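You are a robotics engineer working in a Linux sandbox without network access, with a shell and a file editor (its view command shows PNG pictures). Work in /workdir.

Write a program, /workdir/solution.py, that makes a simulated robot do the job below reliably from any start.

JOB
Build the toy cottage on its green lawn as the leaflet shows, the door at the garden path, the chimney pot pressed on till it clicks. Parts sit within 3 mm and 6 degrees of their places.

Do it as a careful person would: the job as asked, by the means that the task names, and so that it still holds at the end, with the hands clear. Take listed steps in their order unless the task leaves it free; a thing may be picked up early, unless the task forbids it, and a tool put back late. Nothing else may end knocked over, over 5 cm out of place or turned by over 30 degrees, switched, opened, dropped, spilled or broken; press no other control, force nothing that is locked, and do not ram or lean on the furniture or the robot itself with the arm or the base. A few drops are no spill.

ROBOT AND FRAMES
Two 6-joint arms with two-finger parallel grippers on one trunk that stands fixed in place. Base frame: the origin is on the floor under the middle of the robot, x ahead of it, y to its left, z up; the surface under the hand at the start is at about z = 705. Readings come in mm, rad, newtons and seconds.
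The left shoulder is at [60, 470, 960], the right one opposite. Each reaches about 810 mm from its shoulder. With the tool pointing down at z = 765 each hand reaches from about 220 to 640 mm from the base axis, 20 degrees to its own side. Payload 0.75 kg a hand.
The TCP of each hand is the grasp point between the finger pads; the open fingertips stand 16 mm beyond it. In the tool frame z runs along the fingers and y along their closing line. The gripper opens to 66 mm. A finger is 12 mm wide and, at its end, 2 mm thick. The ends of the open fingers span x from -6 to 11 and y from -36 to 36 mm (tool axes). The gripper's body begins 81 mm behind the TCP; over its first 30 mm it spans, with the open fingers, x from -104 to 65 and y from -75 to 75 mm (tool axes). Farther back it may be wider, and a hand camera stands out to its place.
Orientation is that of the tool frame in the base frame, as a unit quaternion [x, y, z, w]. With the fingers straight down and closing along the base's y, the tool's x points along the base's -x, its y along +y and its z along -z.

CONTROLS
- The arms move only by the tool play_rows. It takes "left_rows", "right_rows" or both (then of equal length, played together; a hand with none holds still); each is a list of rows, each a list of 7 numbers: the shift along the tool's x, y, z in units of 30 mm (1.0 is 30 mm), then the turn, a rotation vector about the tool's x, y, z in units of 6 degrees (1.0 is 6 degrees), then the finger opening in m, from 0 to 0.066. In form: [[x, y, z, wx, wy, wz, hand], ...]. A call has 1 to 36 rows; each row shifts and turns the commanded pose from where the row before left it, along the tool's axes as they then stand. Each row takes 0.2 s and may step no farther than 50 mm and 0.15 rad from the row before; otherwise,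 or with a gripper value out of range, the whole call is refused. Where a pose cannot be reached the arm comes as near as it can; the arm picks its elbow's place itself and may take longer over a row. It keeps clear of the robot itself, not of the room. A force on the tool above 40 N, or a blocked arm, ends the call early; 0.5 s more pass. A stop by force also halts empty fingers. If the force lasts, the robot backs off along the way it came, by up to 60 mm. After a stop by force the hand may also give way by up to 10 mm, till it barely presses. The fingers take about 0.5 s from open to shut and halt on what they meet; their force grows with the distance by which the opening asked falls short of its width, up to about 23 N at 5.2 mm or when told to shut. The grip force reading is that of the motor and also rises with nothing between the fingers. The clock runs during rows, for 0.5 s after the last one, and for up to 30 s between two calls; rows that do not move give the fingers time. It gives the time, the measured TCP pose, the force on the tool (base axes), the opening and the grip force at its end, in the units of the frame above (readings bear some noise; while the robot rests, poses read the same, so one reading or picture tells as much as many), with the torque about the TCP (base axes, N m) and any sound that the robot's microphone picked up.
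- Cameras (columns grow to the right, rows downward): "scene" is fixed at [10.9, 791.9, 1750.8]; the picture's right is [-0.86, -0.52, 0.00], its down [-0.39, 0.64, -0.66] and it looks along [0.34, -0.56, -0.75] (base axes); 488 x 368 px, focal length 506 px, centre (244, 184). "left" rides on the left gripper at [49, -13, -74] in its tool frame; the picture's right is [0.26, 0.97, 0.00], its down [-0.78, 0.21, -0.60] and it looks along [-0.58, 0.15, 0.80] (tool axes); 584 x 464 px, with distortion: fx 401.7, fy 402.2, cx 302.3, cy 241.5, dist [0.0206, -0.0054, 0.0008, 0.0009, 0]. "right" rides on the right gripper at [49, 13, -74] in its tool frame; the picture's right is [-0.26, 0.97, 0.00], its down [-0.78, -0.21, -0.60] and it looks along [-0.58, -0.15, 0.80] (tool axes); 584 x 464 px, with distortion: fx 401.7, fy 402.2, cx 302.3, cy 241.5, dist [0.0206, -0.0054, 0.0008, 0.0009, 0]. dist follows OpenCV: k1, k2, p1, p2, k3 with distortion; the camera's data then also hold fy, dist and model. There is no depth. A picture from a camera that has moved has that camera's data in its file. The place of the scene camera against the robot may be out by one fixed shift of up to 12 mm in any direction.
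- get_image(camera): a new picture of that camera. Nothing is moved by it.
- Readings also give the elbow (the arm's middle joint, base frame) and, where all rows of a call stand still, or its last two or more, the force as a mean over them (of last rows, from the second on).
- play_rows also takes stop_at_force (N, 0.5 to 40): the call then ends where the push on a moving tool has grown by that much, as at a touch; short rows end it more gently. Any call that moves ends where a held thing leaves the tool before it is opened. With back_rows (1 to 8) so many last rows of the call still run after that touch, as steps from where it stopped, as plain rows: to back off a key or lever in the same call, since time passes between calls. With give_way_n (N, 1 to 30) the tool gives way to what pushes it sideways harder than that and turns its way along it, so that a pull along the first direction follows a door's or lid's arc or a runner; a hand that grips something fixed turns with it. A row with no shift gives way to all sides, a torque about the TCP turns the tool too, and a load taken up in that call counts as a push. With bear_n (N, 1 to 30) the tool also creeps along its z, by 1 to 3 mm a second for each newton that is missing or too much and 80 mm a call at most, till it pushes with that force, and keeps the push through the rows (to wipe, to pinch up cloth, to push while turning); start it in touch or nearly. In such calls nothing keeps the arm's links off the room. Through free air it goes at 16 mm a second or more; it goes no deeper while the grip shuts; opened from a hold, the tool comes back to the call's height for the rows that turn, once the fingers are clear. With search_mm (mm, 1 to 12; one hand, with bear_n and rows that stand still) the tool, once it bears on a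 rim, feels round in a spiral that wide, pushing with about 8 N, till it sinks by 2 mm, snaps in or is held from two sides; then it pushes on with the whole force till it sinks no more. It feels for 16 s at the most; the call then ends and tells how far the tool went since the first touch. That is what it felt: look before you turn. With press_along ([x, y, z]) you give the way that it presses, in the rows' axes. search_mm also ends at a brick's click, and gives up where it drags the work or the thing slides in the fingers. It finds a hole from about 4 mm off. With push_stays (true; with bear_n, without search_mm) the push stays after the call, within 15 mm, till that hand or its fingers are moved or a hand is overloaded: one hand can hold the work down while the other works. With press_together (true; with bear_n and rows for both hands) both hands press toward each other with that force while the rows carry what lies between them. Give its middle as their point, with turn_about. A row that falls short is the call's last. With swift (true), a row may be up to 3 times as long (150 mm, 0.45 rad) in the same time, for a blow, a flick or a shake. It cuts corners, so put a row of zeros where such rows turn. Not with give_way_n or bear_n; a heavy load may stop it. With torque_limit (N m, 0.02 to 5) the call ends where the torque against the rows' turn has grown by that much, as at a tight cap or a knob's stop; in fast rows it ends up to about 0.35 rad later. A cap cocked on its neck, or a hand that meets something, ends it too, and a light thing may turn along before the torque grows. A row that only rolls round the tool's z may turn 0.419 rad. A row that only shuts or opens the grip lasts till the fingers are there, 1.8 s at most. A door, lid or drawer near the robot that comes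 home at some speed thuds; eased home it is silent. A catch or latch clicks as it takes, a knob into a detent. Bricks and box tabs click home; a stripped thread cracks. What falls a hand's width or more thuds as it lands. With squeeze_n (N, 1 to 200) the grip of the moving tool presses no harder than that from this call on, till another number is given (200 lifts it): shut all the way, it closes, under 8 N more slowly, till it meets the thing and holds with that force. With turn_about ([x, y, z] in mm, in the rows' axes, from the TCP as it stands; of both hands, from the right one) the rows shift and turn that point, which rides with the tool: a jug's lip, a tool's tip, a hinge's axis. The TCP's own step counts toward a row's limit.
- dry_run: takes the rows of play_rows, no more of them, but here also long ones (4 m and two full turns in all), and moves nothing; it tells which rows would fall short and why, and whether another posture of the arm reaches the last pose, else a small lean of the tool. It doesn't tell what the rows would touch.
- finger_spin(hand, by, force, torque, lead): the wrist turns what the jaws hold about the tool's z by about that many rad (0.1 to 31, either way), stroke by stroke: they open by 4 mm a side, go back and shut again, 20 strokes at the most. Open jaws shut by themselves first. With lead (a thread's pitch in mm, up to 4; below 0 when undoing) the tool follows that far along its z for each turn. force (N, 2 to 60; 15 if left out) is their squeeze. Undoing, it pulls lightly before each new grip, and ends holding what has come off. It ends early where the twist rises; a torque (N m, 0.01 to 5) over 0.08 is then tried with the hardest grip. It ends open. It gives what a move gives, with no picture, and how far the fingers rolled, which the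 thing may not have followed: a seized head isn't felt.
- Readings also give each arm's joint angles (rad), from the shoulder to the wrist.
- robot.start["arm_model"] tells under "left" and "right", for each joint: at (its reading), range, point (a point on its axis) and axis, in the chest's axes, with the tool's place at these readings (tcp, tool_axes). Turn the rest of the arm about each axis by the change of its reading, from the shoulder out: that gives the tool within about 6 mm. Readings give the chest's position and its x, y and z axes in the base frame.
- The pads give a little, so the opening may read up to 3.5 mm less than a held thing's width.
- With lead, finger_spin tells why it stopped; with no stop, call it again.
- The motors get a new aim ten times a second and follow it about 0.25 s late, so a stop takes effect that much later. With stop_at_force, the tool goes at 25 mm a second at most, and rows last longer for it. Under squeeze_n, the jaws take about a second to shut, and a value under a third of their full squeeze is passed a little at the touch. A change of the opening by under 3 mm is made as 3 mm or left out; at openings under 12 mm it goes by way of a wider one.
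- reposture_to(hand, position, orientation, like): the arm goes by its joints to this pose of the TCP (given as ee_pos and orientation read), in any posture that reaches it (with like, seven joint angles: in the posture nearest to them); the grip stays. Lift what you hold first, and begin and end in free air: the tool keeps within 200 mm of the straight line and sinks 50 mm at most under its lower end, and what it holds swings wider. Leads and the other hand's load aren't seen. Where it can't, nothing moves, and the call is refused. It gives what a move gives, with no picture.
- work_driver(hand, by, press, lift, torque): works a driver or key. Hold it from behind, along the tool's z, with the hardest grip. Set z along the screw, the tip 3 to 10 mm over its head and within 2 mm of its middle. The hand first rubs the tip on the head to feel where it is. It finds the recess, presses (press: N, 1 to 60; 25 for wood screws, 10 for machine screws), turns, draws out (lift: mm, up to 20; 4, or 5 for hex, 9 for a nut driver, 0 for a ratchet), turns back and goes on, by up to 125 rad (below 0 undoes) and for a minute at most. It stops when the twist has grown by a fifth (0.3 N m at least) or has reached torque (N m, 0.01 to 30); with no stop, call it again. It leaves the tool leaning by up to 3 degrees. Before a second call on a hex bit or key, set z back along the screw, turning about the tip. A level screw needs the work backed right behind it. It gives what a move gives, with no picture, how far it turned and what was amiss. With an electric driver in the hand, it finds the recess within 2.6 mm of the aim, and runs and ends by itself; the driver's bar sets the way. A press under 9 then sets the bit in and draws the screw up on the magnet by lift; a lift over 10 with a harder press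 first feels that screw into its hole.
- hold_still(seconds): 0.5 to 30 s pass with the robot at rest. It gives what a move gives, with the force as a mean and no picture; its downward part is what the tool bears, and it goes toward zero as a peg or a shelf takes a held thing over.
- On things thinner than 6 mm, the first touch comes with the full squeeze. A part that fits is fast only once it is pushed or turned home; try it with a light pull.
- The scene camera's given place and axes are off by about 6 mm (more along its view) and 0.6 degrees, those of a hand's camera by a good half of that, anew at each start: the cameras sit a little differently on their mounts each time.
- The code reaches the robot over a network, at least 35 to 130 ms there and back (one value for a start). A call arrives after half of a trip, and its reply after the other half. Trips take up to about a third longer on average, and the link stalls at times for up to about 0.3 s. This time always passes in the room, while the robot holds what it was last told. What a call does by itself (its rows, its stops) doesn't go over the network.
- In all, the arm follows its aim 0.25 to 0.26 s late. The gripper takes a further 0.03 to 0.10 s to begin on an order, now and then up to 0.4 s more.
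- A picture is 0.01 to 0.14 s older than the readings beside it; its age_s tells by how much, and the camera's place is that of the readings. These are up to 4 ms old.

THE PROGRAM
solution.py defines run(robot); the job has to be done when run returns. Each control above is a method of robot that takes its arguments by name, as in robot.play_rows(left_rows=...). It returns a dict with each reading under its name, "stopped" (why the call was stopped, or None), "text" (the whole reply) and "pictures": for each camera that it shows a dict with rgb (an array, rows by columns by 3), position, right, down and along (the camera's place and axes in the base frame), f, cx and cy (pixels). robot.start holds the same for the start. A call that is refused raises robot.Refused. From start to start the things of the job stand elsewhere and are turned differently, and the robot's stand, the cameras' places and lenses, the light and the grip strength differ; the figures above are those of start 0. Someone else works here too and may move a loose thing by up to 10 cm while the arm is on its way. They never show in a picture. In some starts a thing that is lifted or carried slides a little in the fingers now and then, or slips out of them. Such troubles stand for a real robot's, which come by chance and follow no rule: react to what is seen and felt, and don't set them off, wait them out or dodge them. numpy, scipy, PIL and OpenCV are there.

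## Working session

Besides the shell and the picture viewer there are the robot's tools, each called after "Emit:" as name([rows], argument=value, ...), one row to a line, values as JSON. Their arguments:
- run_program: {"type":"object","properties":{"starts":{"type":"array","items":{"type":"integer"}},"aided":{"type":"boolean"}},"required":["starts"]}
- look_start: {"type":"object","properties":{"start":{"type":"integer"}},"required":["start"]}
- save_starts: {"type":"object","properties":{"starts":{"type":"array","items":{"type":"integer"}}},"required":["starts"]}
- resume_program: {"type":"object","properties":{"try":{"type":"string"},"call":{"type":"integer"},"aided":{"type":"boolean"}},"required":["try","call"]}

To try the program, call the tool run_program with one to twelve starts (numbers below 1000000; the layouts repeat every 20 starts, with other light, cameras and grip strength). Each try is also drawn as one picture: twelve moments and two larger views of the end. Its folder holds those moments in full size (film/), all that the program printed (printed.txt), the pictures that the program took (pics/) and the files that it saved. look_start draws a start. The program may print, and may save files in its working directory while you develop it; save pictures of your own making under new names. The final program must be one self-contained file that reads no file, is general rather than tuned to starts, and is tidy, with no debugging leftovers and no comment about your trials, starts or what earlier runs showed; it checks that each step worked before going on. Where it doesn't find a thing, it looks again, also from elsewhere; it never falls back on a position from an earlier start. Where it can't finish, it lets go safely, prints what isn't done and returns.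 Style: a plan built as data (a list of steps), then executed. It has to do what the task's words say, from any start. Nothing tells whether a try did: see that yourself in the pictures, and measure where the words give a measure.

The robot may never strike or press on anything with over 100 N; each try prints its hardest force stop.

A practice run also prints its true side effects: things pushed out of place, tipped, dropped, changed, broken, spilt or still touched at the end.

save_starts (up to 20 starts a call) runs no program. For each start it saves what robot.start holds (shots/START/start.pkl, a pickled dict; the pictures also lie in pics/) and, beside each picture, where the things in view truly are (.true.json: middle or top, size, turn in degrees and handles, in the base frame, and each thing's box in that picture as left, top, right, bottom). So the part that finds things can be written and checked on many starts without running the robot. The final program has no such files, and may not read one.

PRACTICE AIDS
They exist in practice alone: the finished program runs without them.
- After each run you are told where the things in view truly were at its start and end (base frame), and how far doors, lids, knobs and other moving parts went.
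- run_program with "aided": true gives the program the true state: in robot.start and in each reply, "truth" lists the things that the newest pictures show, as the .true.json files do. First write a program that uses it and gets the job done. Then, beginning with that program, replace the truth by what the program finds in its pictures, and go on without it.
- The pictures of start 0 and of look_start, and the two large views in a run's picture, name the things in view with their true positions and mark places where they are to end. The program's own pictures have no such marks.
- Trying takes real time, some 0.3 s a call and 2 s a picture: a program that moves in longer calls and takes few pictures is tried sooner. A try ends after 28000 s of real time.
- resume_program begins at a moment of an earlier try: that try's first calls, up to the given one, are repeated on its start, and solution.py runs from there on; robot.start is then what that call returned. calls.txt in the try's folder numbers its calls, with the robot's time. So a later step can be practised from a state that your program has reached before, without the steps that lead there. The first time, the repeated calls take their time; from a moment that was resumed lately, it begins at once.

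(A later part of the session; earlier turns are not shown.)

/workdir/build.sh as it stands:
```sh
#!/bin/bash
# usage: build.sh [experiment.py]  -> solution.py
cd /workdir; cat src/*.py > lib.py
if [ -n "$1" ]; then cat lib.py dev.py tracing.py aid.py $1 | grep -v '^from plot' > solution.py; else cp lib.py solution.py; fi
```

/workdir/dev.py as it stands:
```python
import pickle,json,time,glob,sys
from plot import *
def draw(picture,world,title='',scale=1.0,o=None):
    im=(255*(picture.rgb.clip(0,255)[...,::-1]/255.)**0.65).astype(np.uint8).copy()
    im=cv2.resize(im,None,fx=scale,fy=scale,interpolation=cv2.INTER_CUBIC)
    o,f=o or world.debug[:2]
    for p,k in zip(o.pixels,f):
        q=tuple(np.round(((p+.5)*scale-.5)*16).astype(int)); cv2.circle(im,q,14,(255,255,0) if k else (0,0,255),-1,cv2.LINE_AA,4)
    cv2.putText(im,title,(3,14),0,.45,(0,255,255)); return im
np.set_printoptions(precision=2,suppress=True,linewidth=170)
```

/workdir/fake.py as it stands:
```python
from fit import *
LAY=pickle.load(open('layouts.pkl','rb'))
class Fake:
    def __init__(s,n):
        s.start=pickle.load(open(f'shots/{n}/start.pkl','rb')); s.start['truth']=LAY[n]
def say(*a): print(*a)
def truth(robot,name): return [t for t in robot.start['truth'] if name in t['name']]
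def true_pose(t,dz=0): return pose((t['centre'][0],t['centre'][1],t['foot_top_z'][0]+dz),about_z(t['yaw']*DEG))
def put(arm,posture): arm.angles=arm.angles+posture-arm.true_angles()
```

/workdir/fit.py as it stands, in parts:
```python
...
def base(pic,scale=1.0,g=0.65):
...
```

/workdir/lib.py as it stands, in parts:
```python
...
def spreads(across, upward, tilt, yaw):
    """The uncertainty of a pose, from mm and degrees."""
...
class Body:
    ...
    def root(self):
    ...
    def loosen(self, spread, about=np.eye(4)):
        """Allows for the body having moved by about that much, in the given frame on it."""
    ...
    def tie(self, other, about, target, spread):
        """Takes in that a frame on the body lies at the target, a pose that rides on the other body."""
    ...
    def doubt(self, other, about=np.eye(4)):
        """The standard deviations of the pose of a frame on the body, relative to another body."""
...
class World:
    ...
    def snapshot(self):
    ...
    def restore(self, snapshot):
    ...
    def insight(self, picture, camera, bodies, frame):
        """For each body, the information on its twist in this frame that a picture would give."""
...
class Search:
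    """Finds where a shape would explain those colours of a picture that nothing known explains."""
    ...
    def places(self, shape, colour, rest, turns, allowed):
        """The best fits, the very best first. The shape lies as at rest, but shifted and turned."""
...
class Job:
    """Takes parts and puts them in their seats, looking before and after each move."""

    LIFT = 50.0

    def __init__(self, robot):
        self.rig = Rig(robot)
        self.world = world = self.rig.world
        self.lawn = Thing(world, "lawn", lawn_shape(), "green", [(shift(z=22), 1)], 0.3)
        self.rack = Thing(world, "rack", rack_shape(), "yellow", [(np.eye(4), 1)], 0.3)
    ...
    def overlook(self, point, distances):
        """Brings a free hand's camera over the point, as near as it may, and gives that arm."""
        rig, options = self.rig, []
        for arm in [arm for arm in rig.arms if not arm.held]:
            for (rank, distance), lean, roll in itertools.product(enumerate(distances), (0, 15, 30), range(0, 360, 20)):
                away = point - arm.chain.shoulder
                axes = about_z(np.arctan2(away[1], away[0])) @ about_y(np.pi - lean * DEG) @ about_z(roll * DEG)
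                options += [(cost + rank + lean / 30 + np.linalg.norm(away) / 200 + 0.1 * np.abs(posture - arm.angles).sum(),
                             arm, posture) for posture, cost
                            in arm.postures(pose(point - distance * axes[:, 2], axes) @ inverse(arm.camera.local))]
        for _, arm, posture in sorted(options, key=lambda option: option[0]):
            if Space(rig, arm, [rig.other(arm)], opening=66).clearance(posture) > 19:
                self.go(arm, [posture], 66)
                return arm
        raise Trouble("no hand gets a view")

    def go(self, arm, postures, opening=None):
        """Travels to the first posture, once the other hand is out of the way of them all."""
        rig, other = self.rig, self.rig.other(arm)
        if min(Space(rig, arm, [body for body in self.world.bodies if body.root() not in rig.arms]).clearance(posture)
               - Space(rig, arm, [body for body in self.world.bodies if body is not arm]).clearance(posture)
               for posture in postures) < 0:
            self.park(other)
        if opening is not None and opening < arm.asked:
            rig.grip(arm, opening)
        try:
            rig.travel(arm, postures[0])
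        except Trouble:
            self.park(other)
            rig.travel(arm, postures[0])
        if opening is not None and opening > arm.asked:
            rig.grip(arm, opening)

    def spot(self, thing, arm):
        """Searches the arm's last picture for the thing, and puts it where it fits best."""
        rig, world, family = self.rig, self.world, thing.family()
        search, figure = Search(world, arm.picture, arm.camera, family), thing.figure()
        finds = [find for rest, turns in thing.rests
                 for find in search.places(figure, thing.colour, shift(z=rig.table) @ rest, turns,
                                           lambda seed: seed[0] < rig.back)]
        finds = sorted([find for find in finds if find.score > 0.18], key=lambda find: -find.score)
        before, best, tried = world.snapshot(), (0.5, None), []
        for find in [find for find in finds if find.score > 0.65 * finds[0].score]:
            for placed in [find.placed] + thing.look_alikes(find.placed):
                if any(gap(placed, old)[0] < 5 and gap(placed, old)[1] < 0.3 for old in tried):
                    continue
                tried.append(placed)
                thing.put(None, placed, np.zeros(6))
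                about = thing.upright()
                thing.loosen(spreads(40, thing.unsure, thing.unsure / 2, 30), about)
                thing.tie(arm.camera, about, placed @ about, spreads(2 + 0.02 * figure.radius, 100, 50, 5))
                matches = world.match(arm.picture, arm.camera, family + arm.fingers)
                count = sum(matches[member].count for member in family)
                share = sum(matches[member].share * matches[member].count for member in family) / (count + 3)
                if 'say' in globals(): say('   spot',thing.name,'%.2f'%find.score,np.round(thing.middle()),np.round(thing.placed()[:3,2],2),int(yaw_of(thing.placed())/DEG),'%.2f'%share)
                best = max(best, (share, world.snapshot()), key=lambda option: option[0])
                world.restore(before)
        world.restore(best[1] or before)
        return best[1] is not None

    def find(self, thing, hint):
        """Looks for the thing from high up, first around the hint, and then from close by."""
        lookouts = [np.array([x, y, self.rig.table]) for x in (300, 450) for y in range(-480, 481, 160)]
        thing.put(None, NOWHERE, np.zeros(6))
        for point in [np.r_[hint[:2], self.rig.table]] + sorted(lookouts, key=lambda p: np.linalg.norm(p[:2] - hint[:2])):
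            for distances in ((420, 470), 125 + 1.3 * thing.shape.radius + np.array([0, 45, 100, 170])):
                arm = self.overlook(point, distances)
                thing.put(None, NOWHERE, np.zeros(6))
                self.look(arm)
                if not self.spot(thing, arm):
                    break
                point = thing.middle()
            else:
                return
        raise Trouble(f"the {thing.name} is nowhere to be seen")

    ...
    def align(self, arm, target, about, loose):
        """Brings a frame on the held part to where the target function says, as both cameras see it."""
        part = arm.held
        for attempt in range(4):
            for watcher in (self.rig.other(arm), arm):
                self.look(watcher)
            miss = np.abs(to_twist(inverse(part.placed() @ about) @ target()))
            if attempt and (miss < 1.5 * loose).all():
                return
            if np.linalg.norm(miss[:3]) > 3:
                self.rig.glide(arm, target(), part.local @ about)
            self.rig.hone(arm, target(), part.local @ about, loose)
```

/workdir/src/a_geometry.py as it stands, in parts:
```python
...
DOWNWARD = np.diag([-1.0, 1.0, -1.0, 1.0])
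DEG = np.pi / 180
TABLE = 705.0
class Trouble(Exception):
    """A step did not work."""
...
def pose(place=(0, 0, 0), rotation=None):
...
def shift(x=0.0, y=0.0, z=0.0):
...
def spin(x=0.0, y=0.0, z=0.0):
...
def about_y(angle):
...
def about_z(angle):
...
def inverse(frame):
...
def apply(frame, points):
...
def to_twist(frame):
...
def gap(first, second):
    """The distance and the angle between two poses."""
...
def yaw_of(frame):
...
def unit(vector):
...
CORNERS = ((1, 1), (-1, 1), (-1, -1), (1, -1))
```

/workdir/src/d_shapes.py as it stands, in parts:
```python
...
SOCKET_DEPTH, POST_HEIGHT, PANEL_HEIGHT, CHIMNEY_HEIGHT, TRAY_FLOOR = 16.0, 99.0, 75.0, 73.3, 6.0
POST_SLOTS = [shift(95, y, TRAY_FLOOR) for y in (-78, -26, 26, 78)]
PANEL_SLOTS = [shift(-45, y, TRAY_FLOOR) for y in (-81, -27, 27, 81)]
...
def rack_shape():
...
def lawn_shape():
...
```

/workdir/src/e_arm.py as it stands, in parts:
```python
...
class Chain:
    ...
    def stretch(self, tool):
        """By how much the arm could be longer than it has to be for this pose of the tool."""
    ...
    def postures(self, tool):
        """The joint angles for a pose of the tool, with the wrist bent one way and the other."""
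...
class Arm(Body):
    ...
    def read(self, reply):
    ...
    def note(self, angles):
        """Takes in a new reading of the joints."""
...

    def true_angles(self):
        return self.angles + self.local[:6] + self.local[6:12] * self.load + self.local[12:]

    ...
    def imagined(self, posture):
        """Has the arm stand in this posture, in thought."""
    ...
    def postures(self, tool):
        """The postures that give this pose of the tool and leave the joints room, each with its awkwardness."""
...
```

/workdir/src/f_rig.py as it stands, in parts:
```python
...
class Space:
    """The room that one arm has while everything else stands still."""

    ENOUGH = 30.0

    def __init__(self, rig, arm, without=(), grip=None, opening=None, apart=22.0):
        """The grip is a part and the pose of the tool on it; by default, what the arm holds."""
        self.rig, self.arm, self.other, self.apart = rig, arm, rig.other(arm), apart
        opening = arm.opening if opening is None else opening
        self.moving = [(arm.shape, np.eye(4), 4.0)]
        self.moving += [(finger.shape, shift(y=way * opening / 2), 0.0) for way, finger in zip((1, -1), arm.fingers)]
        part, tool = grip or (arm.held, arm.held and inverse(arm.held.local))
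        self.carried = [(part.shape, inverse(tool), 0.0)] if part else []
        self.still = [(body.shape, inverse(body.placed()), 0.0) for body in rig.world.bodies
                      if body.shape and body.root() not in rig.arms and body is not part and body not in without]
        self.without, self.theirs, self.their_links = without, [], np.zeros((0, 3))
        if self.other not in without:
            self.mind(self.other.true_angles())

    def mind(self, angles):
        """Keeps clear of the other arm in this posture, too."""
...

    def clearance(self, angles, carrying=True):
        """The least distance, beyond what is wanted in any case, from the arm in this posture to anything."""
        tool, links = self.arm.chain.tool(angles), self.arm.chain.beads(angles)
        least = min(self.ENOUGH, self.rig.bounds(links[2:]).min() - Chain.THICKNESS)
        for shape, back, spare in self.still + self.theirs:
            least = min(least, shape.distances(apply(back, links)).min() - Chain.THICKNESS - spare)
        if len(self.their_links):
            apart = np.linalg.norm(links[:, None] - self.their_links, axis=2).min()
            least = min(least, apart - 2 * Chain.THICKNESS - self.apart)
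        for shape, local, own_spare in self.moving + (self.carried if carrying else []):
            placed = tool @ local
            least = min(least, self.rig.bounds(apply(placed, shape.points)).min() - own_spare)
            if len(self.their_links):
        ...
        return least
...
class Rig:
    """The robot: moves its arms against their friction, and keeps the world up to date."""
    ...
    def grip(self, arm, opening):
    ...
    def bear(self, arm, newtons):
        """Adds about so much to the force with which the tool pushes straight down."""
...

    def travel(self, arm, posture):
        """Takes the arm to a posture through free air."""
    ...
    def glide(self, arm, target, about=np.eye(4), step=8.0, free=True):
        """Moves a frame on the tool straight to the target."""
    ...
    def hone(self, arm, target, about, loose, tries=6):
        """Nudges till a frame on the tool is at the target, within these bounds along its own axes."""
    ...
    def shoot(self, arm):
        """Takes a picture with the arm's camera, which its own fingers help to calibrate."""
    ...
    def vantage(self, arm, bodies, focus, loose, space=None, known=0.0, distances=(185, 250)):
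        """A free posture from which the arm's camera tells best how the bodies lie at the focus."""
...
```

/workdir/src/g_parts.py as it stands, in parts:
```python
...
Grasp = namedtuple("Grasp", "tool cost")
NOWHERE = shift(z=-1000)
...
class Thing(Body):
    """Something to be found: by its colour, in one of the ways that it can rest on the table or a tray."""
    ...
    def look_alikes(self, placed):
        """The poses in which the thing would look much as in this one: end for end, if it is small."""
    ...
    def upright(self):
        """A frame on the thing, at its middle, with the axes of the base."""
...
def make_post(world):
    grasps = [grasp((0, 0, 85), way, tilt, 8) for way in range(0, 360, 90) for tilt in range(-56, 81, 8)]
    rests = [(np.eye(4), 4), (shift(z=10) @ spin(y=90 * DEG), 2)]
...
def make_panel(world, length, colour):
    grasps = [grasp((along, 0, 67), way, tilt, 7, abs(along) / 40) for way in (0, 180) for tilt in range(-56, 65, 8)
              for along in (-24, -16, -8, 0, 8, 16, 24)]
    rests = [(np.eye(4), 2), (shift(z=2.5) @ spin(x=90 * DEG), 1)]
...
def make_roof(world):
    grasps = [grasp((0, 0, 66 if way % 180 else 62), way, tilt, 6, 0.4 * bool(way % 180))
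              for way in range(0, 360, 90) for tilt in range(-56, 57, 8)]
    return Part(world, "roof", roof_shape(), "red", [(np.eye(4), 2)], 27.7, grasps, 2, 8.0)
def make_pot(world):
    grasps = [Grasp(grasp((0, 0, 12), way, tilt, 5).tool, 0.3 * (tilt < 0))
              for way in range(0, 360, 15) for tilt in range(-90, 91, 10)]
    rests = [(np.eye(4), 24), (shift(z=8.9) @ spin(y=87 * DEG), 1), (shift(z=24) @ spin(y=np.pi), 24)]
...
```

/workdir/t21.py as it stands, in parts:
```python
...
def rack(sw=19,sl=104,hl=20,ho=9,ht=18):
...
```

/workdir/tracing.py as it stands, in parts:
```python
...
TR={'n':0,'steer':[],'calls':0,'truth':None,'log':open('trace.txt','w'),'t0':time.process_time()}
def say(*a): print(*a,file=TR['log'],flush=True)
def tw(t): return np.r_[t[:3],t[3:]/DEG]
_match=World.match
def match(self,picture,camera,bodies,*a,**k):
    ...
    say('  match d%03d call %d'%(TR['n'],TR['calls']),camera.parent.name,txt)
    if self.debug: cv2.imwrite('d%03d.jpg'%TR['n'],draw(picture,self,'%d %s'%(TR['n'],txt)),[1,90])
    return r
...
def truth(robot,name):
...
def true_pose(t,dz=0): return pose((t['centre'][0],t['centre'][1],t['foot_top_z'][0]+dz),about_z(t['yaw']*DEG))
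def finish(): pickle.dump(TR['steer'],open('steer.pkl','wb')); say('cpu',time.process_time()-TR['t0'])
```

```bash
cd /workdir && python3 - <<'EOF'
def sub(path, a, b, n=1):
    s=open(path).read(); assert a in s, (path,a); open(path,'w').write(s.replace(a,b,n))
sub('src/f_rig.py','''    def __init__(self, rig, arm, without=(), grip=None, opening=None, apart=22.0):
        """The grip is a part and the pose of the tool on it; by default, what the arm holds."""
        self.rig, self.arm, self.other, self.apart = rig, arm, rig.other(arm), apart
        opening = arm.opening if opening is None else opening
        self.moving = [(arm.shape, np.eye(4), 4.0)]
        self.moving += [(finger.shape, shift(y=way * opening / 2), 0.0) for way, finger in zip((1, -1), arm.fingers)]
        part, tool = grip or (arm.held, arm.held and inverse(arm.held.local))
        self.carried = [(part.shape, inverse(tool), 0.0)] if part else []
        self.still = [(body.shape, inverse(body.placed()), 0.0) for body in rig.world.bodies
                      if body.shape and body.root() not in rig.arms and body is not part and body not in without]
''','''    def __init__(self, rig, arm, without=(), opening=None):
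        self.rig, self.arm, self.other = rig, arm, rig.other(arm)
        self.moving = arm.pieces(arm.opening if opening is None else opening)
        if arm.held and arm.held not in without:
            self.moving.append((arm.held.shape, arm.held.local, 0.0))
        self.still = [(body.shape, inverse(body.placed()), 0.0) for body in rig.world.bodies
                      if body.shape and body.root() not in rig.arms and body not in without]
''')
s=open('src/f_rig.py').read()
s=s.replace('self.apart','self.APART').replace('    ENOUGH = 30.0\n','    ENOUGH, APART = 30.0, 22.0\n').replace('def clearance(self, angles, carrying=True)','def clearance(self, angles)').replace('self.moving + (self.carried if carrying else [])','self.moving')
open('src/f_rig.py','w').write(s)
sub('src/e_arm.py','''    def true_angles(self):''','''    def pieces(self, opening):
        """The shapes of the hand at this opening, each with its pose on the tool and the room that it wants."""
        return [(self.shape, np.eye(4), 4.0)] + [(finger.shape, shift(y=way * opening / 2), 0.0)
                                                 for way, finger in zip((1, -1), self.fingers)]

    def true_angles(self):''')
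sub('src/g_parts.py','for way in range(0, 360, 90) for tilt in range(-56, 81, 8)]','for tilt in range(-56, 81, 8)]')
sub('src/g_parts.py','grasp((0, 0, 85), way, tilt, 8)','grasp((0, 0, 85), 0, tilt, 8)')
sub('src/g_parts.py','''    grasps = [grasp((along, 0, 67), way, tilt, 7, abs(along) / 40) for way in (0, 180) for tilt in range(-56, 65, 8)
''','''    grasps = [grasp((along, 0, 67), 0, tilt, 7, abs(along) / 40) for tilt in range(-56, 65, 8)
''')
sub('src/g_parts.py','''    grasps = [grasp((0, 0, 66 if way % 180 else 62), way, tilt, 6, 0.4 * bool(way % 180))
              for way in range(0, 360, 90) for tilt in range(-56, 57, 8)]''','''    grasps = [grasp((0, 0, height), way, tilt, 6, cost) for way, height, cost in ((0, 62, 0.0), (90, 66, 0.4))
              for tilt in range(-56, 57, 8)]''')
sub('src/g_parts.py','''    grasps = [Grasp(grasp((0, 0, 12), way, tilt, 5).tool, 0.3 * (tilt < 0))
              for way in range(0, 360, 15) for tilt in range(-90, 91, 10)]''','''    grasps = [Grasp(grasp((0, 0, 12), 0, tilt, 5).tool, 0.3 * (tilt < 0)) for tilt in range(-90, 91, 10)]''')
EOF
cat > src/g_z_planner.py <<'EOF'


# ---------------------------------------------------------------- choosing how to carry a part

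Hold = namedtuple("Hold", "cost arm tool postures")
Relay = namedtuple("Relay", "cost giver taker")
LIFT, STANDOFF = 50.0, 25.0


def cheapest(options):
    return min(filter(None, options), key=lambda option: option.cost, default=None)


class Planner:
    """Chooses the hands and the grasps that get a part to its seat. A hold's tool is a pose on the part."""

    RELAY_COST = 3.5

    def __init__(self, rig, part, seat):
        self.rig, self.part, self.seat = rig, part, seat
        self.rooms = {}

    def holds(self, arm, placed, tool, height):
        """The ways to come straight down from that height with this grasp, whatever may be in the way."""
        result = []
        for twin in self.part.twins:
            for bottom, bottom_cost in arm.postures(placed @ twin @ tool):
                result += [Hold((bottom_cost + top_cost) / 2, arm, twin @ tool, np.linspace(top, bottom, 3))
                           for top, top_cost in arm.postures(shift(z=height) @ placed @ twin @ tool)
                           if np.abs(top - bottom).max() < 1.0]
        return result

    def pickups(self, arm, grasp):
        return [hold._replace(cost=0.6 * hold.cost + 0.3 * grasp.cost)
                for hold in self.holds(arm, self.part.placed(), grasp.tool, LIFT)]

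    def deliveries(self, arm, grasp):
        return [hold._replace(cost=hold.cost + 0.7 * grasp.cost)
                for hold in self.holds(arm, self.seat, grasp.tool, self.part.entry + STANDOFF)]

    def roomy(self, hold):
        """The hold, at a higher cost if the hand has little room; None if it has none."""
        key = hold.postures.tobytes()
        if key not in self.rooms:
            space = Space(self.rig, hold.arm, [self.rig.other(hold.arm), self.part], self.part.width + 12)
            self.rooms[key] = space.clearance(hold.postures[2])
            if self.rooms[key] > 0.5:
                self.rooms[key] = min(self.rooms[key], *map(space.clearance, hold.postures[:2]))
        room = self.rooms[key]
        return hold._replace(cost=hold.cost + max(0.0, 1 - room / 4)) if room > 0.5 else None

    def delivery(self, arm):
        """The best way to the seat with the part as the arm holds it."""
        return cheapest(self.roomy(hold._replace(cost=hold.cost + 0.05 * np.abs(hold.postures[0] - arm.angles).sum()))
                        for hold in self.deliveries(arm, Grasp(inverse(self.part.local), 0.0)))

    def pickup(self):
        """The best hold by which to take the part, to be seated by the same hand or else by the other one."""
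        pairs, takes = [], []
        for arm, grasp in itertools.product(self.rig.arms, self.part.grasps):
            pickups = self.pickups(arm, grasp)
            takes += pickups
            pairs += [(take.cost + put.cost + 0.05 * np.abs(put.postures[0] - take.postures[0]).sum(), take, put)
                      for put in (self.deliveries(arm, grasp) if pickups else ()) for take in pickups]
        best = Hold(np.inf, None, None, None)
        for cost, take, put in sorted(pairs, key=lambda pair: pair[0]):
            if cost < best.cost and self.roomy(take) and self.roomy(put):
                cost += self.roomy(take).cost - take.cost + self.roomy(put).cost - put.cost
                best = cheapest([best, take._replace(cost=cost)])
        if best.cost > self.RELAY_COST:
            relay = self.relay(takes, 7.0)
            if relay:
                best = cheapest([best, relay.giver._replace(cost=relay.cost + self.RELAY_COST - 2)])
        if best.arm is None:
            raise Trouble(f"no hand reaches both the {self.part.name} and its place")
        return best

    def relay(self, takes, margin):
        """The best way to hand the part over, from one of these holds. Its taker's postures lead to the meeting."""
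        puts = {arm: [put for grasp in self.part.grasps for put in self.deliveries(arm, grasp)]
                for arm in {self.rig.other(take.arm) for take in takes}}
        pairs = [(take.cost + put.cost, take, put, twin @ put.tool) for take in takes
                 for put in puts[self.rig.other(take.arm)] for twin in self.part.twins
                 if take.tool[:3, 2] @ twin[:3, :3] @ put.tool[:3, 2] < 0.45]
        relays = []
        for cost, take, put, tool in sorted(pairs, key=lambda pair: pair[0]):
            if len(relays) < 6 and self.side_by_side(take, tool, margin) and self.roomy(put) \
                    and (take.arm.held or self.roomy(take)):
                relay = self.meeting(take, tool)
                relays.append(relay and relay._replace(cost=cost + relay.cost))
        return cheapest(relays)

    def side_by_side(self, take, tool, margin):
        """Whether the other hand has room on the part at this tool pose."""
        pieces, between = take.arm.pieces(self.part.width + 12), inverse(take.tool) @ tool
        return np.linalg.norm(between[:3, 3]) > 12 and all(
            one.distance(other, inverse(local) @ between @ other_local, 30) > margin + spare + other_spare
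            for (one, local, spare), (other, other_local, other_spare) in itertools.product(pieces[::-1], repeat=2))

    def meeting(self, take, tool):
        """The best place for two hands to hold the part at once, between the shoulders."""
        giver, taker = take.arm, self.rig.other(take.arm)
        along = unit(take.tool[:3, 2] + tool[:3, 2])
        across = unit(tool[:3, 2] - take.tool[:3, 2]) * np.sign(giver.chain.shoulder[1])
        middle = pose((take.tool[:3, 3] + tool[:3, 3]) / 2, np.column_stack([np.cross(across, along), across, along]))
        relays = []
        for x, y, roll, pitch in itertools.product((320, 380), (-50, 0, 50), (-20, 0, 20), (0, 20, 40)):
            placed = shift(x, y, 960) @ spin(x=roll * DEG) @ DOWNWARD @ spin(y=-pitch * DEG) @ inverse(middle)
            relays += [Relay((giver_cost + taker_cost) / 2, take._replace(meeting=giver_posture),
                             Hold(0.0, taker, tool, [taker_posture]))
                       for giver_posture, giver_cost in giver.postures(placed @ take.tool)
                       for taker_posture, taker_cost in taker.postures(placed @ tool @ shift(z=-LIFT))]
        return cheapest(relays)
EOF
python3 - <<'EOF'
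s=open('/workdir/src/g_z_planner.py').read()
s=s.replace('"cost giver taker"','"cost giver meeting taker"').replace('take._replace(meeting=giver_posture),\n                             Hold(0.0, taker, tool, [taker_posture]))','take, giver_posture, Hold(0.0, taker, tool, [taker_posture]))')
open('/workdir/src/g_z_planner.py','w').write(s)
EOF
cat > src/h_job.py <<'EOF'


# ---------------------------------------------------------------- finding things

class Lost(Trouble):
    """A thing is not where it was believed to be."""

    def __init__(self, thing):
        super().__init__(f"the {thing.name} is not where it was")
        self.thing = thing


class Scout:
    """Knows the things of the job, and finds and checks them with the hands' cameras."""

    def __init__(self, rig):
        self.rig, self.world = rig, rig.world
        world = rig.world
        self.lawn = Thing(world, "lawn", lawn_shape(), "green", [(shift(z=22), 1)], 0.3)
        self.rack = Thing(world, "rack", rack_shape(), "yellow", [(np.eye(4), 1)], 0.3)
        self.posts = [make_post(world) for _ in POST_SLOTS]
        self.panels = [make_panel(world, *kind) for kind in ((69, "white"), (99, "yellow"), (99, "blue"), (69, "white"))]
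        self.roof, self.pot = make_roof(world), make_pot(world)
        self.parts = [*self.posts, *self.panels, self.roof, self.pot]
        for post, slot in zip(self.posts, POST_SLOTS):
            post.put(self.rack, slot, spreads(0.6, 0.2, 0.4, 1.5))
        for panel, slot in zip(self.panels, PANEL_SLOTS):
            panel.put(self.rack, slot, spreads(0.8, 0.2, 1.5, 0.7))
        for arm in rig.arms:
            world.match(arm.picture, arm.camera, arm.fingers)

    def look(self, arm):
        """Matches all things in a new picture of the arm's camera. What doesn't fit is left out."""
        picture, before = self.rig.shoot(arm), self.world.snapshot()
        matches = self.world.match(picture, arm.camera, [self.lawn, *self.parts, *arm.fingers])
        fitting = [body for body, match in matches.items() if match.count < 8 or match.share > 0.35]
        if len(fitting) < len(matches):
            self.world.restore(before)
            matches.update(self.world.match(picture, arm.camera, fitting))
        return matches

    def confirm(self, arm, thing, play=None, about=np.eye(4)):
        """Looks, and tells whether the thing is seen at its place or else within this play of it."""
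        match = self.look(arm)[thing]
        if match.share < 0.6 and play is not None:
            before = self.world.snapshot()
            thing.loosen(play, about)
            wider = self.world.match(arm.picture, arm.camera, thing.family())[thing]
            if wider.count > 8 and wider.share > max(0.55, match.share + 0.2):
                return True
            self.world.restore(before)
        return match.count < 8 or match.share > 0.35

    def overlook(self, point, distances):
        """Brings a free hand's camera over the point, as near as it may, and gives that arm."""
        rig, options = self.rig, []
        for arm in [arm for arm in rig.arms if not arm.held]:
            for (rank, distance), lean, roll in itertools.product(enumerate(distances), (0, 15, 30), range(0, 360, 20)):
                away = point - arm.chain.shoulder
                axes = about_z(np.arctan2(away[1], away[0])) @ about_y(np.pi - lean * DEG) @ about_z(roll * DEG)
                options += [(cost + rank + lean / 30 + np.linalg.norm(away) / 200 + 0.1 * np.abs(posture - arm.angles).sum(),
                             arm, posture) for posture, cost
                            in arm.postures(pose(point - distance * axes[:, 2], axes) @ inverse(arm.camera.local))]
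        for _, arm, posture in sorted(options, key=lambda option: option[0]):
            if Space(rig, arm, [rig.other(arm)], 66).clearance(posture) > 19:
                rig.go(arm, [posture], 66)
                return arm
        raise Trouble("no hand gets a view")

    def spot(self, thing, arm):
        """Searches the arm's last picture for the thing, and puts it where it fits best."""
        rig, world, family = self.rig, self.world, thing.family()
        search, figure = Search(world, arm.picture, arm.camera, family), thing.figure()
        finds = [find for rest, turns in thing.rests
                 for find in search.places(figure, thing.colour, shift(z=TABLE) @ rest, turns,
                                           lambda seed: seed[0] < rig.back)]
        finds = sorted([find for find in finds if find.score > 0.18], key=lambda find: -find.score)
        before, best, tried = world.snapshot(), (0.5, None), []
        for find in [find for find in finds if find.score > 0.65 * finds[0].score]:
            for placed in [find.placed] + thing.look_alikes(find.placed):
                if any(gap(placed, old)[0] < 5 and gap(placed, old)[1] < 0.3 for old in tried):
                    continue
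                tried.append(placed)
                thing.put(None, placed, np.zeros(6))
                about = thing.upright()
                thing.loosen(spreads(40, thing.unsure, thing.unsure / 2, 30), about)
                thing.tie(arm.camera, about, placed @ about, spreads(2 + 0.02 * figure.radius, 100, 50, 5))
                matches = world.match(arm.picture, arm.camera, family + arm.fingers)
                count = sum(matches[member].count for member in family)
                share = sum(matches[member].share * matches[member].count for member in family) / (count + 3)
                note('   spot',thing.name,'%.2f'%find.score,np.round(thing.middle()),np.round(thing.placed()[:3,2],2),int(yaw_of(thing.placed())/DEG),'%.2f'%share)
                best = max(best, (share, world.snapshot()), key=lambda option: option[0])
                world.restore(before)
        world.restore(best[1] or before)
        return best[1] is not None

    def find(self, thing, hint):
        """Looks for the thing from high up, first around the hint, and then from close by."""
        lookouts = [np.array([x, y, TABLE]) for x in (300, 450) for y in range(-480, 481, 160)]
        for point in [np.r_[hint[:2], TABLE]] + sorted(lookouts, key=lambda p: np.linalg.norm(p[:2] - hint[:2])):
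            for distances in ((420, 470), 125 + 1.3 * thing.shape.radius + np.array([0, 45, 100, 170])):
                arm = self.overlook(point, distances)
                thing.put(None, NOWHERE, np.zeros(6))
                self.look(arm)
                if not self.spot(thing, arm):
                    break
                point = thing.middle()
            else:
                if thing is self.rack:
                    self.rig.back = point[0] + 150
                return
        raise Trouble(f"the {thing.name} is nowhere to be seen")


# ---------------------------------------------------------------- the work

class Builder:
    """Takes parts and puts them in their seats, looking before and after each move."""

    SLIDE = np.array([1.5, 0.05, 2.0, 0.1 * DEG, 2.5 * DEG, 0.1 * DEG])

    def __init__(self, scout):
        self.scout, self.rig, self.world = scout, scout.rig, scout.world

    def close_on(self, part, hold, backed):
        """Shuts the fingers on the part. The function gives the tool's pose at a distance before its goal."""
        rig, arm = self.rig, hold.arm
        rig.go(arm, hold.postures, part.width + 12)
        for distance, loose in ((25, spreads(1.2, 2.0, 1.0, 1.0)), (0, spreads(0.7, 0.8, 0.8, 0.8))):
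            if not self.scout.confirm(arm, part, spreads(4, 2, 3, 6), part.upright()):
                raise Lost(part)
            target = backed(part.placed() @ hold.tool, distance)
            rig.glide(arm, target)
            rig.hone(arm, target, np.eye(4), loose)
        rig.grip(arm, 0)
        if abs(arm.opening - part.width + 1) > 2.5:
            raise Lost(part)
        part.put(arm, inverse(hold.tool), np.array([1, 0.3, 1, 0.5 * DEG, 1.5 * DEG, 0.5 * DEG]), hold.tool)
        arm.held = part

    def check_hold(self, arm):
        """Sees how the part lies in the fingers now."""
        part = arm.held
        if arm.opening < part.width / 2:
            raise Lost(part)
        part.loosen(self.SLIDE, inverse(part.local))
        self.scout.confirm(arm, part, 5 * self.SLIDE, inverse(part.local))

    def let_go(self, arm, backed):
        """Opens the fingers and draws them back."""
        self.rig.grip(arm, arm.held.width + 10)
        arm.held = None
        self.rig.glide(arm, backed(arm.placed(), 45))

    def fetch(self, part, seat):
        """Gets the part into a hand that can put it in the seat, and gives that delivery."""
        rig = self.rig
        if part.parent not in rig.arms:
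            hold = Planner(rig, part, seat()).pickup()
            note('pickup', hold.arm.name, '%.1f' % hold.cost, tw(to_twist(hold.tool)))
            self.close_on(part, hold, above)
            rig.glide(hold.arm, above(hold.arm.placed(), LIFT))
            self.check_hold(hold.arm)
        for _ in range(3):
            arm, planner = part.parent, Planner(rig, part, seat())
            put = planner.delivery(arm)
            relay = None if put and put.cost < 2.5 else planner.relay([Hold(0.0, arm, inverse(part.local), None)], 3.0)
            if put and (not relay or put.cost < relay.cost + 1):
                return put
            if not relay:
                break
            note('relay', '%.1f' % relay.cost, tw(to_twist(relay.taker.tool)), relay.meeting, relay.taker.postures)
            rig.go(arm, [relay.meeting])
            self.check_hold(arm)
            self.close_on(part, relay.taker, behind)
            self.let_go(arm, behind)
            self.check_hold(part.parent)
        raise Trouble(f"no hand gets the {part.name} to its place")

    def post_watch(self, put, bodies, focus, loose):
        """Sets the free hand where it sees these bodies best while the other one delivers."""
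        rig, arm, watcher = self.rig, put.arm, self.rig.other(put.arm)
        space = Space(rig, watcher, opening=66)
        for posture in put.postures:
            space.mind(posture)
        with arm.imagined(blend_hover(put, arm.held)):
            known = self.world.insight(arm.picture, arm.camera, bodies, focus)
            posture = rig.vantage(watcher, bodies, focus, loose, space, known)
        rig.go(watcher, [posture], 66)

    def align(self, arm, target, about, loose):
        """Brings a frame on the held part to where the target function says, as both cameras see it."""
        for attempt in range(5):
            self.check_hold(arm)
            self.scout.look(self.rig.other(arm))
            miss = np.abs(to_twist(inverse(arm.held.placed() @ about) @ target()))
            note('align', attempt, tw(miss))
            if np.linalg.norm(miss[:3]) > 3:
                self.rig.glide(arm, target(), arm.held.local @ about)
            self.rig.hone(arm, target(), arm.held.local @ about, loose)
            if attempt and (miss < 3 * loose).all():
                return
        raise Trouble(f"the {arm.held.name} can't be lined up")

    def lower(self, arm, target, about=np.eye(4)):
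        """Moves a frame on the held part to the target, and makes sure that nothing holds it up."""
        self.rig.glide(arm, target, arm.held.local @ about, 6.0, free=False)
        note('lower', tw(to_twist(inverse(target) @ arm.held.placed() @ about)), arm.force)
        if (arm.held.placed() @ about - target)[2, 3] > 3.0:
            raise Trouble(f"the {arm.held.name} is caught")

    def sink(self, arm, seat):
        """Lowers a post or the roof straight into its seat."""
        entry = arm.held.entry
        self.align(arm, lambda: above(seat(), entry + 3.5), np.eye(4), spreads(0.4, 1.2, 0.4, 0.6))
        for height in (entry - 5, -1):
            self.lower(arm, above(seat(), height))

    def slide_in(self, arm, seat):
        """Leads a panel into the grooves, one lower corner before the other, and down."""
        panel = arm.held
        half = panel.shape.high[0]

        def gate():
            tops = apply(inverse(seat()), [apply(post.placed(), (0, 0, POST_HEIGHT)) for post in self.scout.posts])
            one, other = (tops[np.linalg.norm(tops[:, :2] - (way * half, 0), axis=1).argmin()] for way in (1, -1))
            return seat() @ shift(*(one + other) / 2) @ spin(z=(one - other)[1] / (one - other)[0])

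        def corner(way, inward, height, rise):
            return gate() @ shift(way * (half - inward), 0, height) @ spin(y=way * rise / (2 * half))

        way = max((1, -1), key=lambda way: arm.chain.stretch(corner(way, 2, 3, 7) @ shift(-way * half) @ inverse(panel.local)))
        about = shift(way * half)
        self.align(arm, lambda: corner(way, 2, 3.5, 7), about, spreads(0.4, 1.0, 0.4, 0.4))
        for stage in ((2, -4.5, 7), (-1.5, -4.5, 7), (-1.5, -6, 1.5), (0, -12, 0)):
            self.lower(arm, corner(way, *stage), about)
        self.check_hold(arm)
        self.scout.look(self.rig.other(arm))
        for height in (60, 35, 10, -1):
            self.lower(arm, above(seat(), height))

    def cap(self, arm, seat):
        """Sets the pot on the chimney's peg, and pushes it on as far as the fingers hold it."""
        rig, pot = self.rig, arm.held
        self.align(arm, lambda: above(seat(), pot.entry + 3), np.eye(4), spreads(0.3, 1.0, 1.0, 8))
        rig.heard = ""
        for height in (pot.entry - 3, 0):
            self.lower(arm, above(seat(), height))
        for _ in range(5):
            if rig.heard:
                break
            rig.bear(arm, 3)
            note('bear', tw(to_twist(inverse(seat()) @ pot.placed())), arm.force, rig.heard)

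    def fit(self, part, base, local, insert):
        """Puts the part in its seat, which lies so on the base."""
        rig, scout = self.rig, self.scout
        put = self.fetch(part, lambda: base.placed() @ local)
        arm = put.arm
        local = local @ put.tool @ part.local
        local = min((local @ twin for twin in [np.eye(4)]), key=lambda x: 0)
        note('put', arm.name, '%.1f' % put.cost, tw(to_twist(put.tool)))

        def seat():
            return base.placed() @ local

        self.post_watch(put, [part, base], above(seat(), part.entry), spreads(0.4, 1.2, 0.5, 0.6))
        if not scout.confirm(rig.other(arm), base, spreads(3, 0.1, 0.05, 2)):
            raise Lost(base)
        rig.go(arm, put.postures)
        insert(arm, seat)
        self.let_go(arm, above)
        part.put(base, local, spreads(0.6, 2.0, 0.7, 1.2))
        scout.confirm(rig.other(arm), part, spreads(3, 8, 4, 4))
        scout.look(arm)
        note('SEATED', part.name, tw(to_twist(inverse(local) @ part.local)), tw(part.doubt(base)))
        part.tie(base, np.eye(4), seat(), spreads(0.5, 0.2, 0.5, 1.5))


def above(frame, height):
    return shift(z=height) @ frame


def behind(tool, distance):
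    return tool @ shift(z=-distance)


def blend_hover(put, part):
    share = STANDOFF / (part.entry + STANDOFF) * 0.8
    return put.postures[0] + share * (put.postures[2] - put.postures[0])
EOF
python3 - <<'EOF'
p='/workdir/src/h_job.py'; s=open(p).read()
s=s.replace("        local = min((local @ twin for twin in [np.eye(4)]), key=lambda x: 0)\n","")
open(p,'w').write(s)
p='/workdir/src/f_rig.py'; s=open(p).read()
s=s.replace('''    def travel(self, arm, posture):''','''    def go(self, arm, postures, opening=None):
        """Travels to the first posture, once the other hand is out of the way of them all."""
        other, opening = self.other(arm), arm.asked if opening is None else opening
        if opening < arm.asked:
            self.grip(arm, opening)
        with_it, without_it = Space(self, arm), Space(self, arm, [other])
        if not other.held and any(with_it.clearance(posture) < min(without_it.clearance(posture), 10) - 0.1
                                  for posture in postures):
            self.park(other)
        try:
            self.travel(arm, postures[0])
        except Trouble:
            self.park(other)
            self.travel(arm, postures[0])
        if opening > arm.asked:
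            self.grip(arm, opening)

    def park(self, arm):
        side = np.sign(arm.chain.shoulder[1])
        posture, _ = min(arm.postures(shift(340, 400 * side, 1010) @ DOWNWARD), key=lambda option: option[1])
        if np.abs(posture - arm.true_angles()).max() > 0.15:
            self.travel(arm, posture)

    def travel(self, arm, posture):''')
open(p,'w').write(s)
p='/workdir/tracing.py'; s=open(p).read()
s=s.replace("def tw(t):","note=say\ndef tw(t):")
s=s.replace("    if self.debug: cv2.imwrite","    if self.debug and not TR.get('quiet'): cv2.imwrite")
open(p,'w').write(s)
EOF
cat > aid.py <<'EOF'
def aid_setup(robot,pot=True):
    job=Scout(Rig(robot)); rig=job.rig; sp=spreads(1,.3,.3,1)
    job.lawn.put(None,true_pose(truth(robot,'lawn')[0],22),sp)
    tr=max(truth(robot,'tray'),key=lambda t:t['centre'][1]); job.rack.put(None,true_pose(tr),sp)
    job.roof.put(None,true_pose(truth(robot,'roof')[0]),sp)
    rig.back=job.rack.local[0,3]+150
    for t in truth(robot,'pot'):
        job.pot.put(None,pose(t['centre'],about_z(t['yaw']*DEG)@about_y(t['tilt']*DEG))@shift(z=-12),spreads(1,1,2,2))
    return job
EOF
cat > t22.py <<'EOF'
from fake import *
exec(open('aid.py').read())
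def tilt(T): return np.degrees(np.arccos(-T[2,2]))
for n in map(int,sys.argv[1:]):
    job=aid_setup(Fake(n)); t0=time.time(); out=[]
    L=job.lawn; S=job.rig.left.chain.shoulder
    seats=sorted([shift(55*x,40*y,-16) for x,y in CORNERS],key=lambda s:-np.linalg.norm((L.placed()@s)[:3,3]-S))
    steps=[(p,L,s) for p,s in zip(job.posts,seats)]+[(job.panels[2],L,shift(0,40,0)),(job.panels[0],L,shift(55,0,0)@spin(z=np.pi/2)),(job.panels[3],L,shift(-55,0,0)@spin(z=np.pi/2)),(job.panels[1],L,shift(0,-40,0)),(job.roof,L,shift(z=75)),(job.pot,job.roof,shift(z=73.3))]
    for p,b,s in steps:
        try:
            pl=Planner(job.rig,p,b.placed()@s); c=pl.pickup(); t='%s%3d/%.1f'%(c.arm.name[0],tilt(c.tool),c.cost)
            p.put(c.arm,inverse(c.tool),np.zeros(6)); c.arm.held=p
            d=pl.delivery(c.arm)
            if not d or d.cost>2.5:
                r=pl.relay([Hold(0,c.arm,c.tool,None)],3); t+='>%d/%.1f(%s)'%(tilt(r.taker.tool),r.cost,d and '%.1f'%d.cost) if r else '>none(%s)'%(d and '%.1f'%d.cost)
            c.arm.held=None
            out.append(t)
        except Trouble: out.append('  --    ')
        p.put(b,s,np.zeros(6))
    print('%2d'%n,' '.join(out),'%.1fs'%(time.time()-t0),flush=True)
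EOF
./build.sh; (python3 t22.py 0 1 4 6 8 & python3 t22.py 9 10 11 13 14 17; wait)
```

```text
 0 l 48/2.4 l 24/0.6 l 15/0.3 l  0/0.0 l 40/1.7 l 40/1.7 l  7/0.2 l  7/0.4 r 15/0.3 r 40/0.4 1.1s
 9   --     l 40/1.7 l 24/0.7 l  7/0.2 l 40/1.8 l 48/2.6>24/0.4(None) l 24/0.9 l 24/0.8 r 32/1.3 r 80/0.7 2.4s
 1 l  0/0.2 l  0/0.1 l  0/0.1 l  0/0.1 l  0/0.2 l  0/0.3 l  0/0.1 l  0/0.2 r 24/0.6 r 40/1.0 1.4s
10 l  7/0.2 l  0/0.1 l  0/0.1 l  0/0.1 l  0/0.2 l  0/0.2 l  0/0.1 l  0/0.1 r 56/3.3 r 50/0.5 1.3s
 4 l 24/0.7 l 15/0.5 l  0/0.1 l  0/0.1 l  7/0.3 l  0/0.2 l 48/2.6>15/0.3(None) l  7/0.3 r  0/0.1 r 40/0.5 2.4s
 6 l 24/0.6 l 15/0.4 l  0/0.1 l  0/0.1 l  7/0.3 l 48/2.5>24/0.4(None) l  0/0.1 l  7/0.3 r 24/1.1 r 40/0.3 1.7s
11 r 32/1.0 l 15/0.4 l  0/0.1 l  0/0.1 l 15/0.5 l 48/2.5>24/0.4(None) l  0/0.2 l  7/0.3 r  0/0.2 r 59/0.5 3.4s
 8 l 24/0.9 l 15/0.3 l  0/0.1 l  0/0.1 l  0/0.2 l 24/1.5 l  0/0.1 l 15/0.4 r 48/2.7 r 40/0.4 1.1s
13 r 40/1.5 l 24/0.6 l 24/0.5 l  0/0.0 l 15/0.3 l 40/1.8 l 15/0.3 l 40/3.3 r 15/0.3   --     0.9s
14 l 24/0.6 l 15/0.5 l  0/0.1 l  0/0.1 l  7/0.3 l 48/2.6>15/0.3(None) l  0/0.1 l  7/0.3 r  0/0.2 r 40/0.4 2.4s
17 l 40/1.7 l 24/0.6 l 15/0.4 l  7/0.1 l 15/0.6 l 32/1.3 l 15/0.3 l 48/2.7>24/0.5(None) r 32/0.9 r 40/0.4 1.8s
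```

```bash
cd /workdir && python3 - <<'EOF'
def sub(path, a, b, n=1):
    s=open(path).read(); assert a in s, (path,a); open(path,'w').write(s.replace(a,b,n))
sub('src/g_parts.py','grasps = [grasp((0, 0, 85), 0, tilt, 8) for tilt in range(-56, 81, 8)]','grasps = [grasp((0, 0, height), 0, tilt, 8, cost) for height, cost in ((85, 0.0), (55, 0.5))\n              for tilt in range(-56, 81, 8)]')
EOF
cat > ex10.py <<'EOF'
def run(robot):
  try:
    job=aid_setup(robot); rig=job.rig; b=Builder(job); L=job.lawn; S=rig.left.chain.shoulder
    job.look(job.overlook(job.rack.middle(),(400,450)))
    job.look(job.overlook(L.middle(),(300,350,400)))
    seats=sorted([shift(55*x,40*y,-16) for x,y in CORNERS],key=lambda s:-np.linalg.norm((L.placed()@s)[:3,3]-S))
    steps=[(p,L,s,b.sink) for p,s in zip(job.posts,seats)]+[(job.panels[i],L,s,b.slide_in) for i,s in ((2,shift(0,40,0)),(0,shift(55,0,0)@spin(z=np.pi/2)),(3,shift(-55,0,0)@spin(z=np.pi/2)),(1,shift(0,-40,0)))]+[(job.roof,L,shift(z=75),b.sink),(job.pot,job.roof,shift(z=73.3),b.cap)]
    for s in steps:
        say('=====',s[0].name)
        if s[0] is job.pot: job.find(job.pot,job.pot.middle())
        b.fit(*s)
    for a in rig.arms: rig.park(a)
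  except Exception:
    import traceback; say(traceback.format_exc()); print(traceback.format_exc()[-300:])
  finally: finish()
EOF
./build.sh ex10.py; python3 t22.py 9 13
```

```text
 9 l 64/3.7>32/0.8(None) l 40/1.7 l 24/0.7 l  7/0.2 l 40/1.8 l 48/2.6>24/0.4(None) l 24/0.9 l 24/0.8 r 32/1.3 r 80/0.7 2.6s
13 r 40/1.5 l 24/0.6 l 24/0.5 l  0/0.0 l 15/0.3 l 40/1.8 l 15/0.3 l 40/3.3 r 15/0.3   --     1.2s
```

Emit:
run_program(starts=[1,4], aided=true)

```text
start 1: the program ran to its end; ended at 49 s after 42 calls; force stops 0; side effects: cottage post is still touched; picture: runs/014_start1/film.png
truly, at the start (base frame, mm): cottage lawn middle [355.0, 84.0, 716.0], turned -83.0 degrees; grooved corner post middle [253.0, 271.0, 760.0], turned -93.0 degrees; grooved corner post middle [305.0, 268.0, 760.0], turned -93.0 degrees; grooved corner post middle [357.0, 266.0, 760.0], turned -93.0 degrees; grooved corner post middle [409.0, 263.0, 760.0], turned -93.0 degrees; cottage blue window panel middle [365.0, 406.0, 748.0], turned -93.0 degrees; cottage short side panel middle [257.0, 411.0, 748.0], turned -93.0 degrees; cottage short side panel middle [419.0, 403.0, 748.0], turned -93.0 degrees; cottage yellow door panel middle [311.0, 408.0, 748.0], turned -93.0 degrees; cottage roof middle [305.0, -269.0, 752.0], turned 138.0 degrees; chimney pot middle [347.0, -426.0, 714.0], turned 89.0 degrees; wooden play tray middle [336.0, 362.0, 716.0], turned -93.0 degrees; blue stacking ring middle [535.0, -170.0, 714.0], turned -90.0 degrees; wooden play tray middle [314.0, -242.0, 712.0], turned -88.0 degrees; green stacking ring middle [615.0, -115.0, 714.0], turned -90.0 degrees; leaflet middle [655.0, 186.0, 838.0], turned -87.0 degrees
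truly, at the end (base frame, mm): cottage lawn middle [355.0, 84.0, 716.0], turned -83.0 degrees; grooved corner post middle [402.0, 31.0, 774.0], turned -83.0 degrees; grooved corner post middle [305.0, 268.0, 760.0], turned -93.0 degrees; grooved corner post middle [357.0, 266.0, 760.0], turned -93.0 degrees; grooved corner post middle [409.0, 263.0, 760.0], turned -93.0 degrees; cottage blue window panel middle [365.0, 406.0, 748.0], turned -93.0 degrees; cottage short side panel middle [257.0, 411.0, 748.0], turned -93.0 degrees; cottage short side panel middle [419.0, 403.0, 748.0], turned -93.0 degrees; cottage yellow door panel middle [311.0, 408.0, 748.0], turned -93.0 degrees; cottage roof middle [305.0, -269.0, 752.0], turned 138.0 degrees; wooden play tray middle [314.0, -242.0, 712.0], turned -88.0 degrees; green stacking ring middle [615.0, -115.0, 714.0], turned -90.0 degrees; red cube block middle [580.0, -240.0, 721.0], turned -90.0 degrees; blue cylinder block middle [558.0, -293.0, 724.0], turned -73.0 degrees; leaflet middle [655.0, 186.0, 838.0], turned -87.0 degrees; yellow triangle block middle [585.0, -343.0, 724.0], turned -56.0 degrees
insert(arm, seat)
    ~~~~~~^^^^^^^^^^^
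  File "solution.py", line 1552, in sink
    self.lower(arm, above(seat(), height))
    ~~~~~~~~~~^^^^^^^^^^^^^^^^^^^^^^^^^^^^
  File "solution.py", line 1545, in lower
    raise Trouble(f"the {arm.held.name} is caught")
<run_path>.Trouble: the post is caught

start 4: the program ran to its end; ended at 32 s after 31 calls; force stops 0; side effects: cottage post is still touched; picture: runs/014_start4/film.png
truly, at the start (base frame, mm): cottage lawn middle [346.0, -18.0, 716.0], turned 109.0 degrees; grooved corner post middle [297.0, 200.0, 760.0], turned -95.0 degrees; grooved corner post middle [349.0, 196.0, 760.0], turned -95.0 degrees; grooved corner post middle [401.0, 192.0, 760.0], turned -95.0 degrees; grooved corner post middle [452.0, 188.0, 760.0], turned -95.0 degrees; cottage blue window panel middle [413.0, 331.0, 748.0], turned -95.0 degrees; cottage short side panel middle [305.0, 340.0, 748.0], turned -95.0 degrees; cottage short side panel middle [467.0, 327.0, 748.0], turned -95.0 degrees; cottage yellow door panel middle [359.0, 336.0, 748.0], turned -95.0 degrees; cottage roof middle [415.0, -283.0, 752.0], turned -79.0 degrees; chimney pot middle [298.0, -302.0, 720.0], turned -56.0 degrees; wooden play tray middle [382.0, 289.0, 716.0], turned -95.0 degrees; leaflet middle [693.0, 143.0, 838.0], turned -86.0 degrees; wooden play tray middle [394.0, -307.0, 712.0], turned -93.0 degrees; teal fish ball middle [778.0, 534.0, 756.0], turned -90.0 degrees
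truly, at the end (base frame, mm): cottage lawn middle [346.0, -18.0, 716.0], turned 109.0 degrees; grooved corner post middle [403.0, -58.0, 774.0], turned 20.0 degrees; grooved corner post middle [349.0, 196.0, 760.0], turned -95.0 degrees; grooved corner post middle [400.0, 192.0, 760.0], turned -95.0 degrees; grooved corner post middle [452.0, 188.0, 760.0], turned -95.0 degrees; cottage blue window panel middle [413.0, 332.0, 748.0], turned -95.0 degrees; cottage short side panel middle [305.0, 340.0, 748.0], turned -95.0 degrees; cottage short side panel middle [467.0, 327.0, 748.0], turned -95.0 degrees; cottage yellow door panel middle [359.0, 336.0, 748.0], turned -95.0 degrees; cottage roof middle [415.0, -283.0, 752.0], turned -79.0 degrees; chimney pot middle [298.0, -302.0, 720.0], turned -56.0 degrees; wooden play tray middle [394.0, -307.0, 712.0], turned -93.0 degrees; red cube block middle [630.0, -290.0, 721.0], turned -90.0 degrees; blue cylinder block middle [608.0, -343.0, 724.0], turned -73.0 degrees; wooden play tray middle [382.0, 289.0, 716.0], turned -95.0 degrees; leaflet middle [693.0, 143.0, 838.0], turned -86.0 degrees
insert(arm, seat)
    ~~~~~~^^^^^^^^^^^
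  File "solution.py", line 1552, in sink
    self.lower(arm, above(seat(), height))
    ~~~~~~~~~~^^^^^^^^^^^^^^^^^^^^^^^^^^^^
  File "solution.py", line 1545, in lower
    raise Trouble(f"the {arm.held.name} is caught")
<run_path>.Trouble: the post is caught
```

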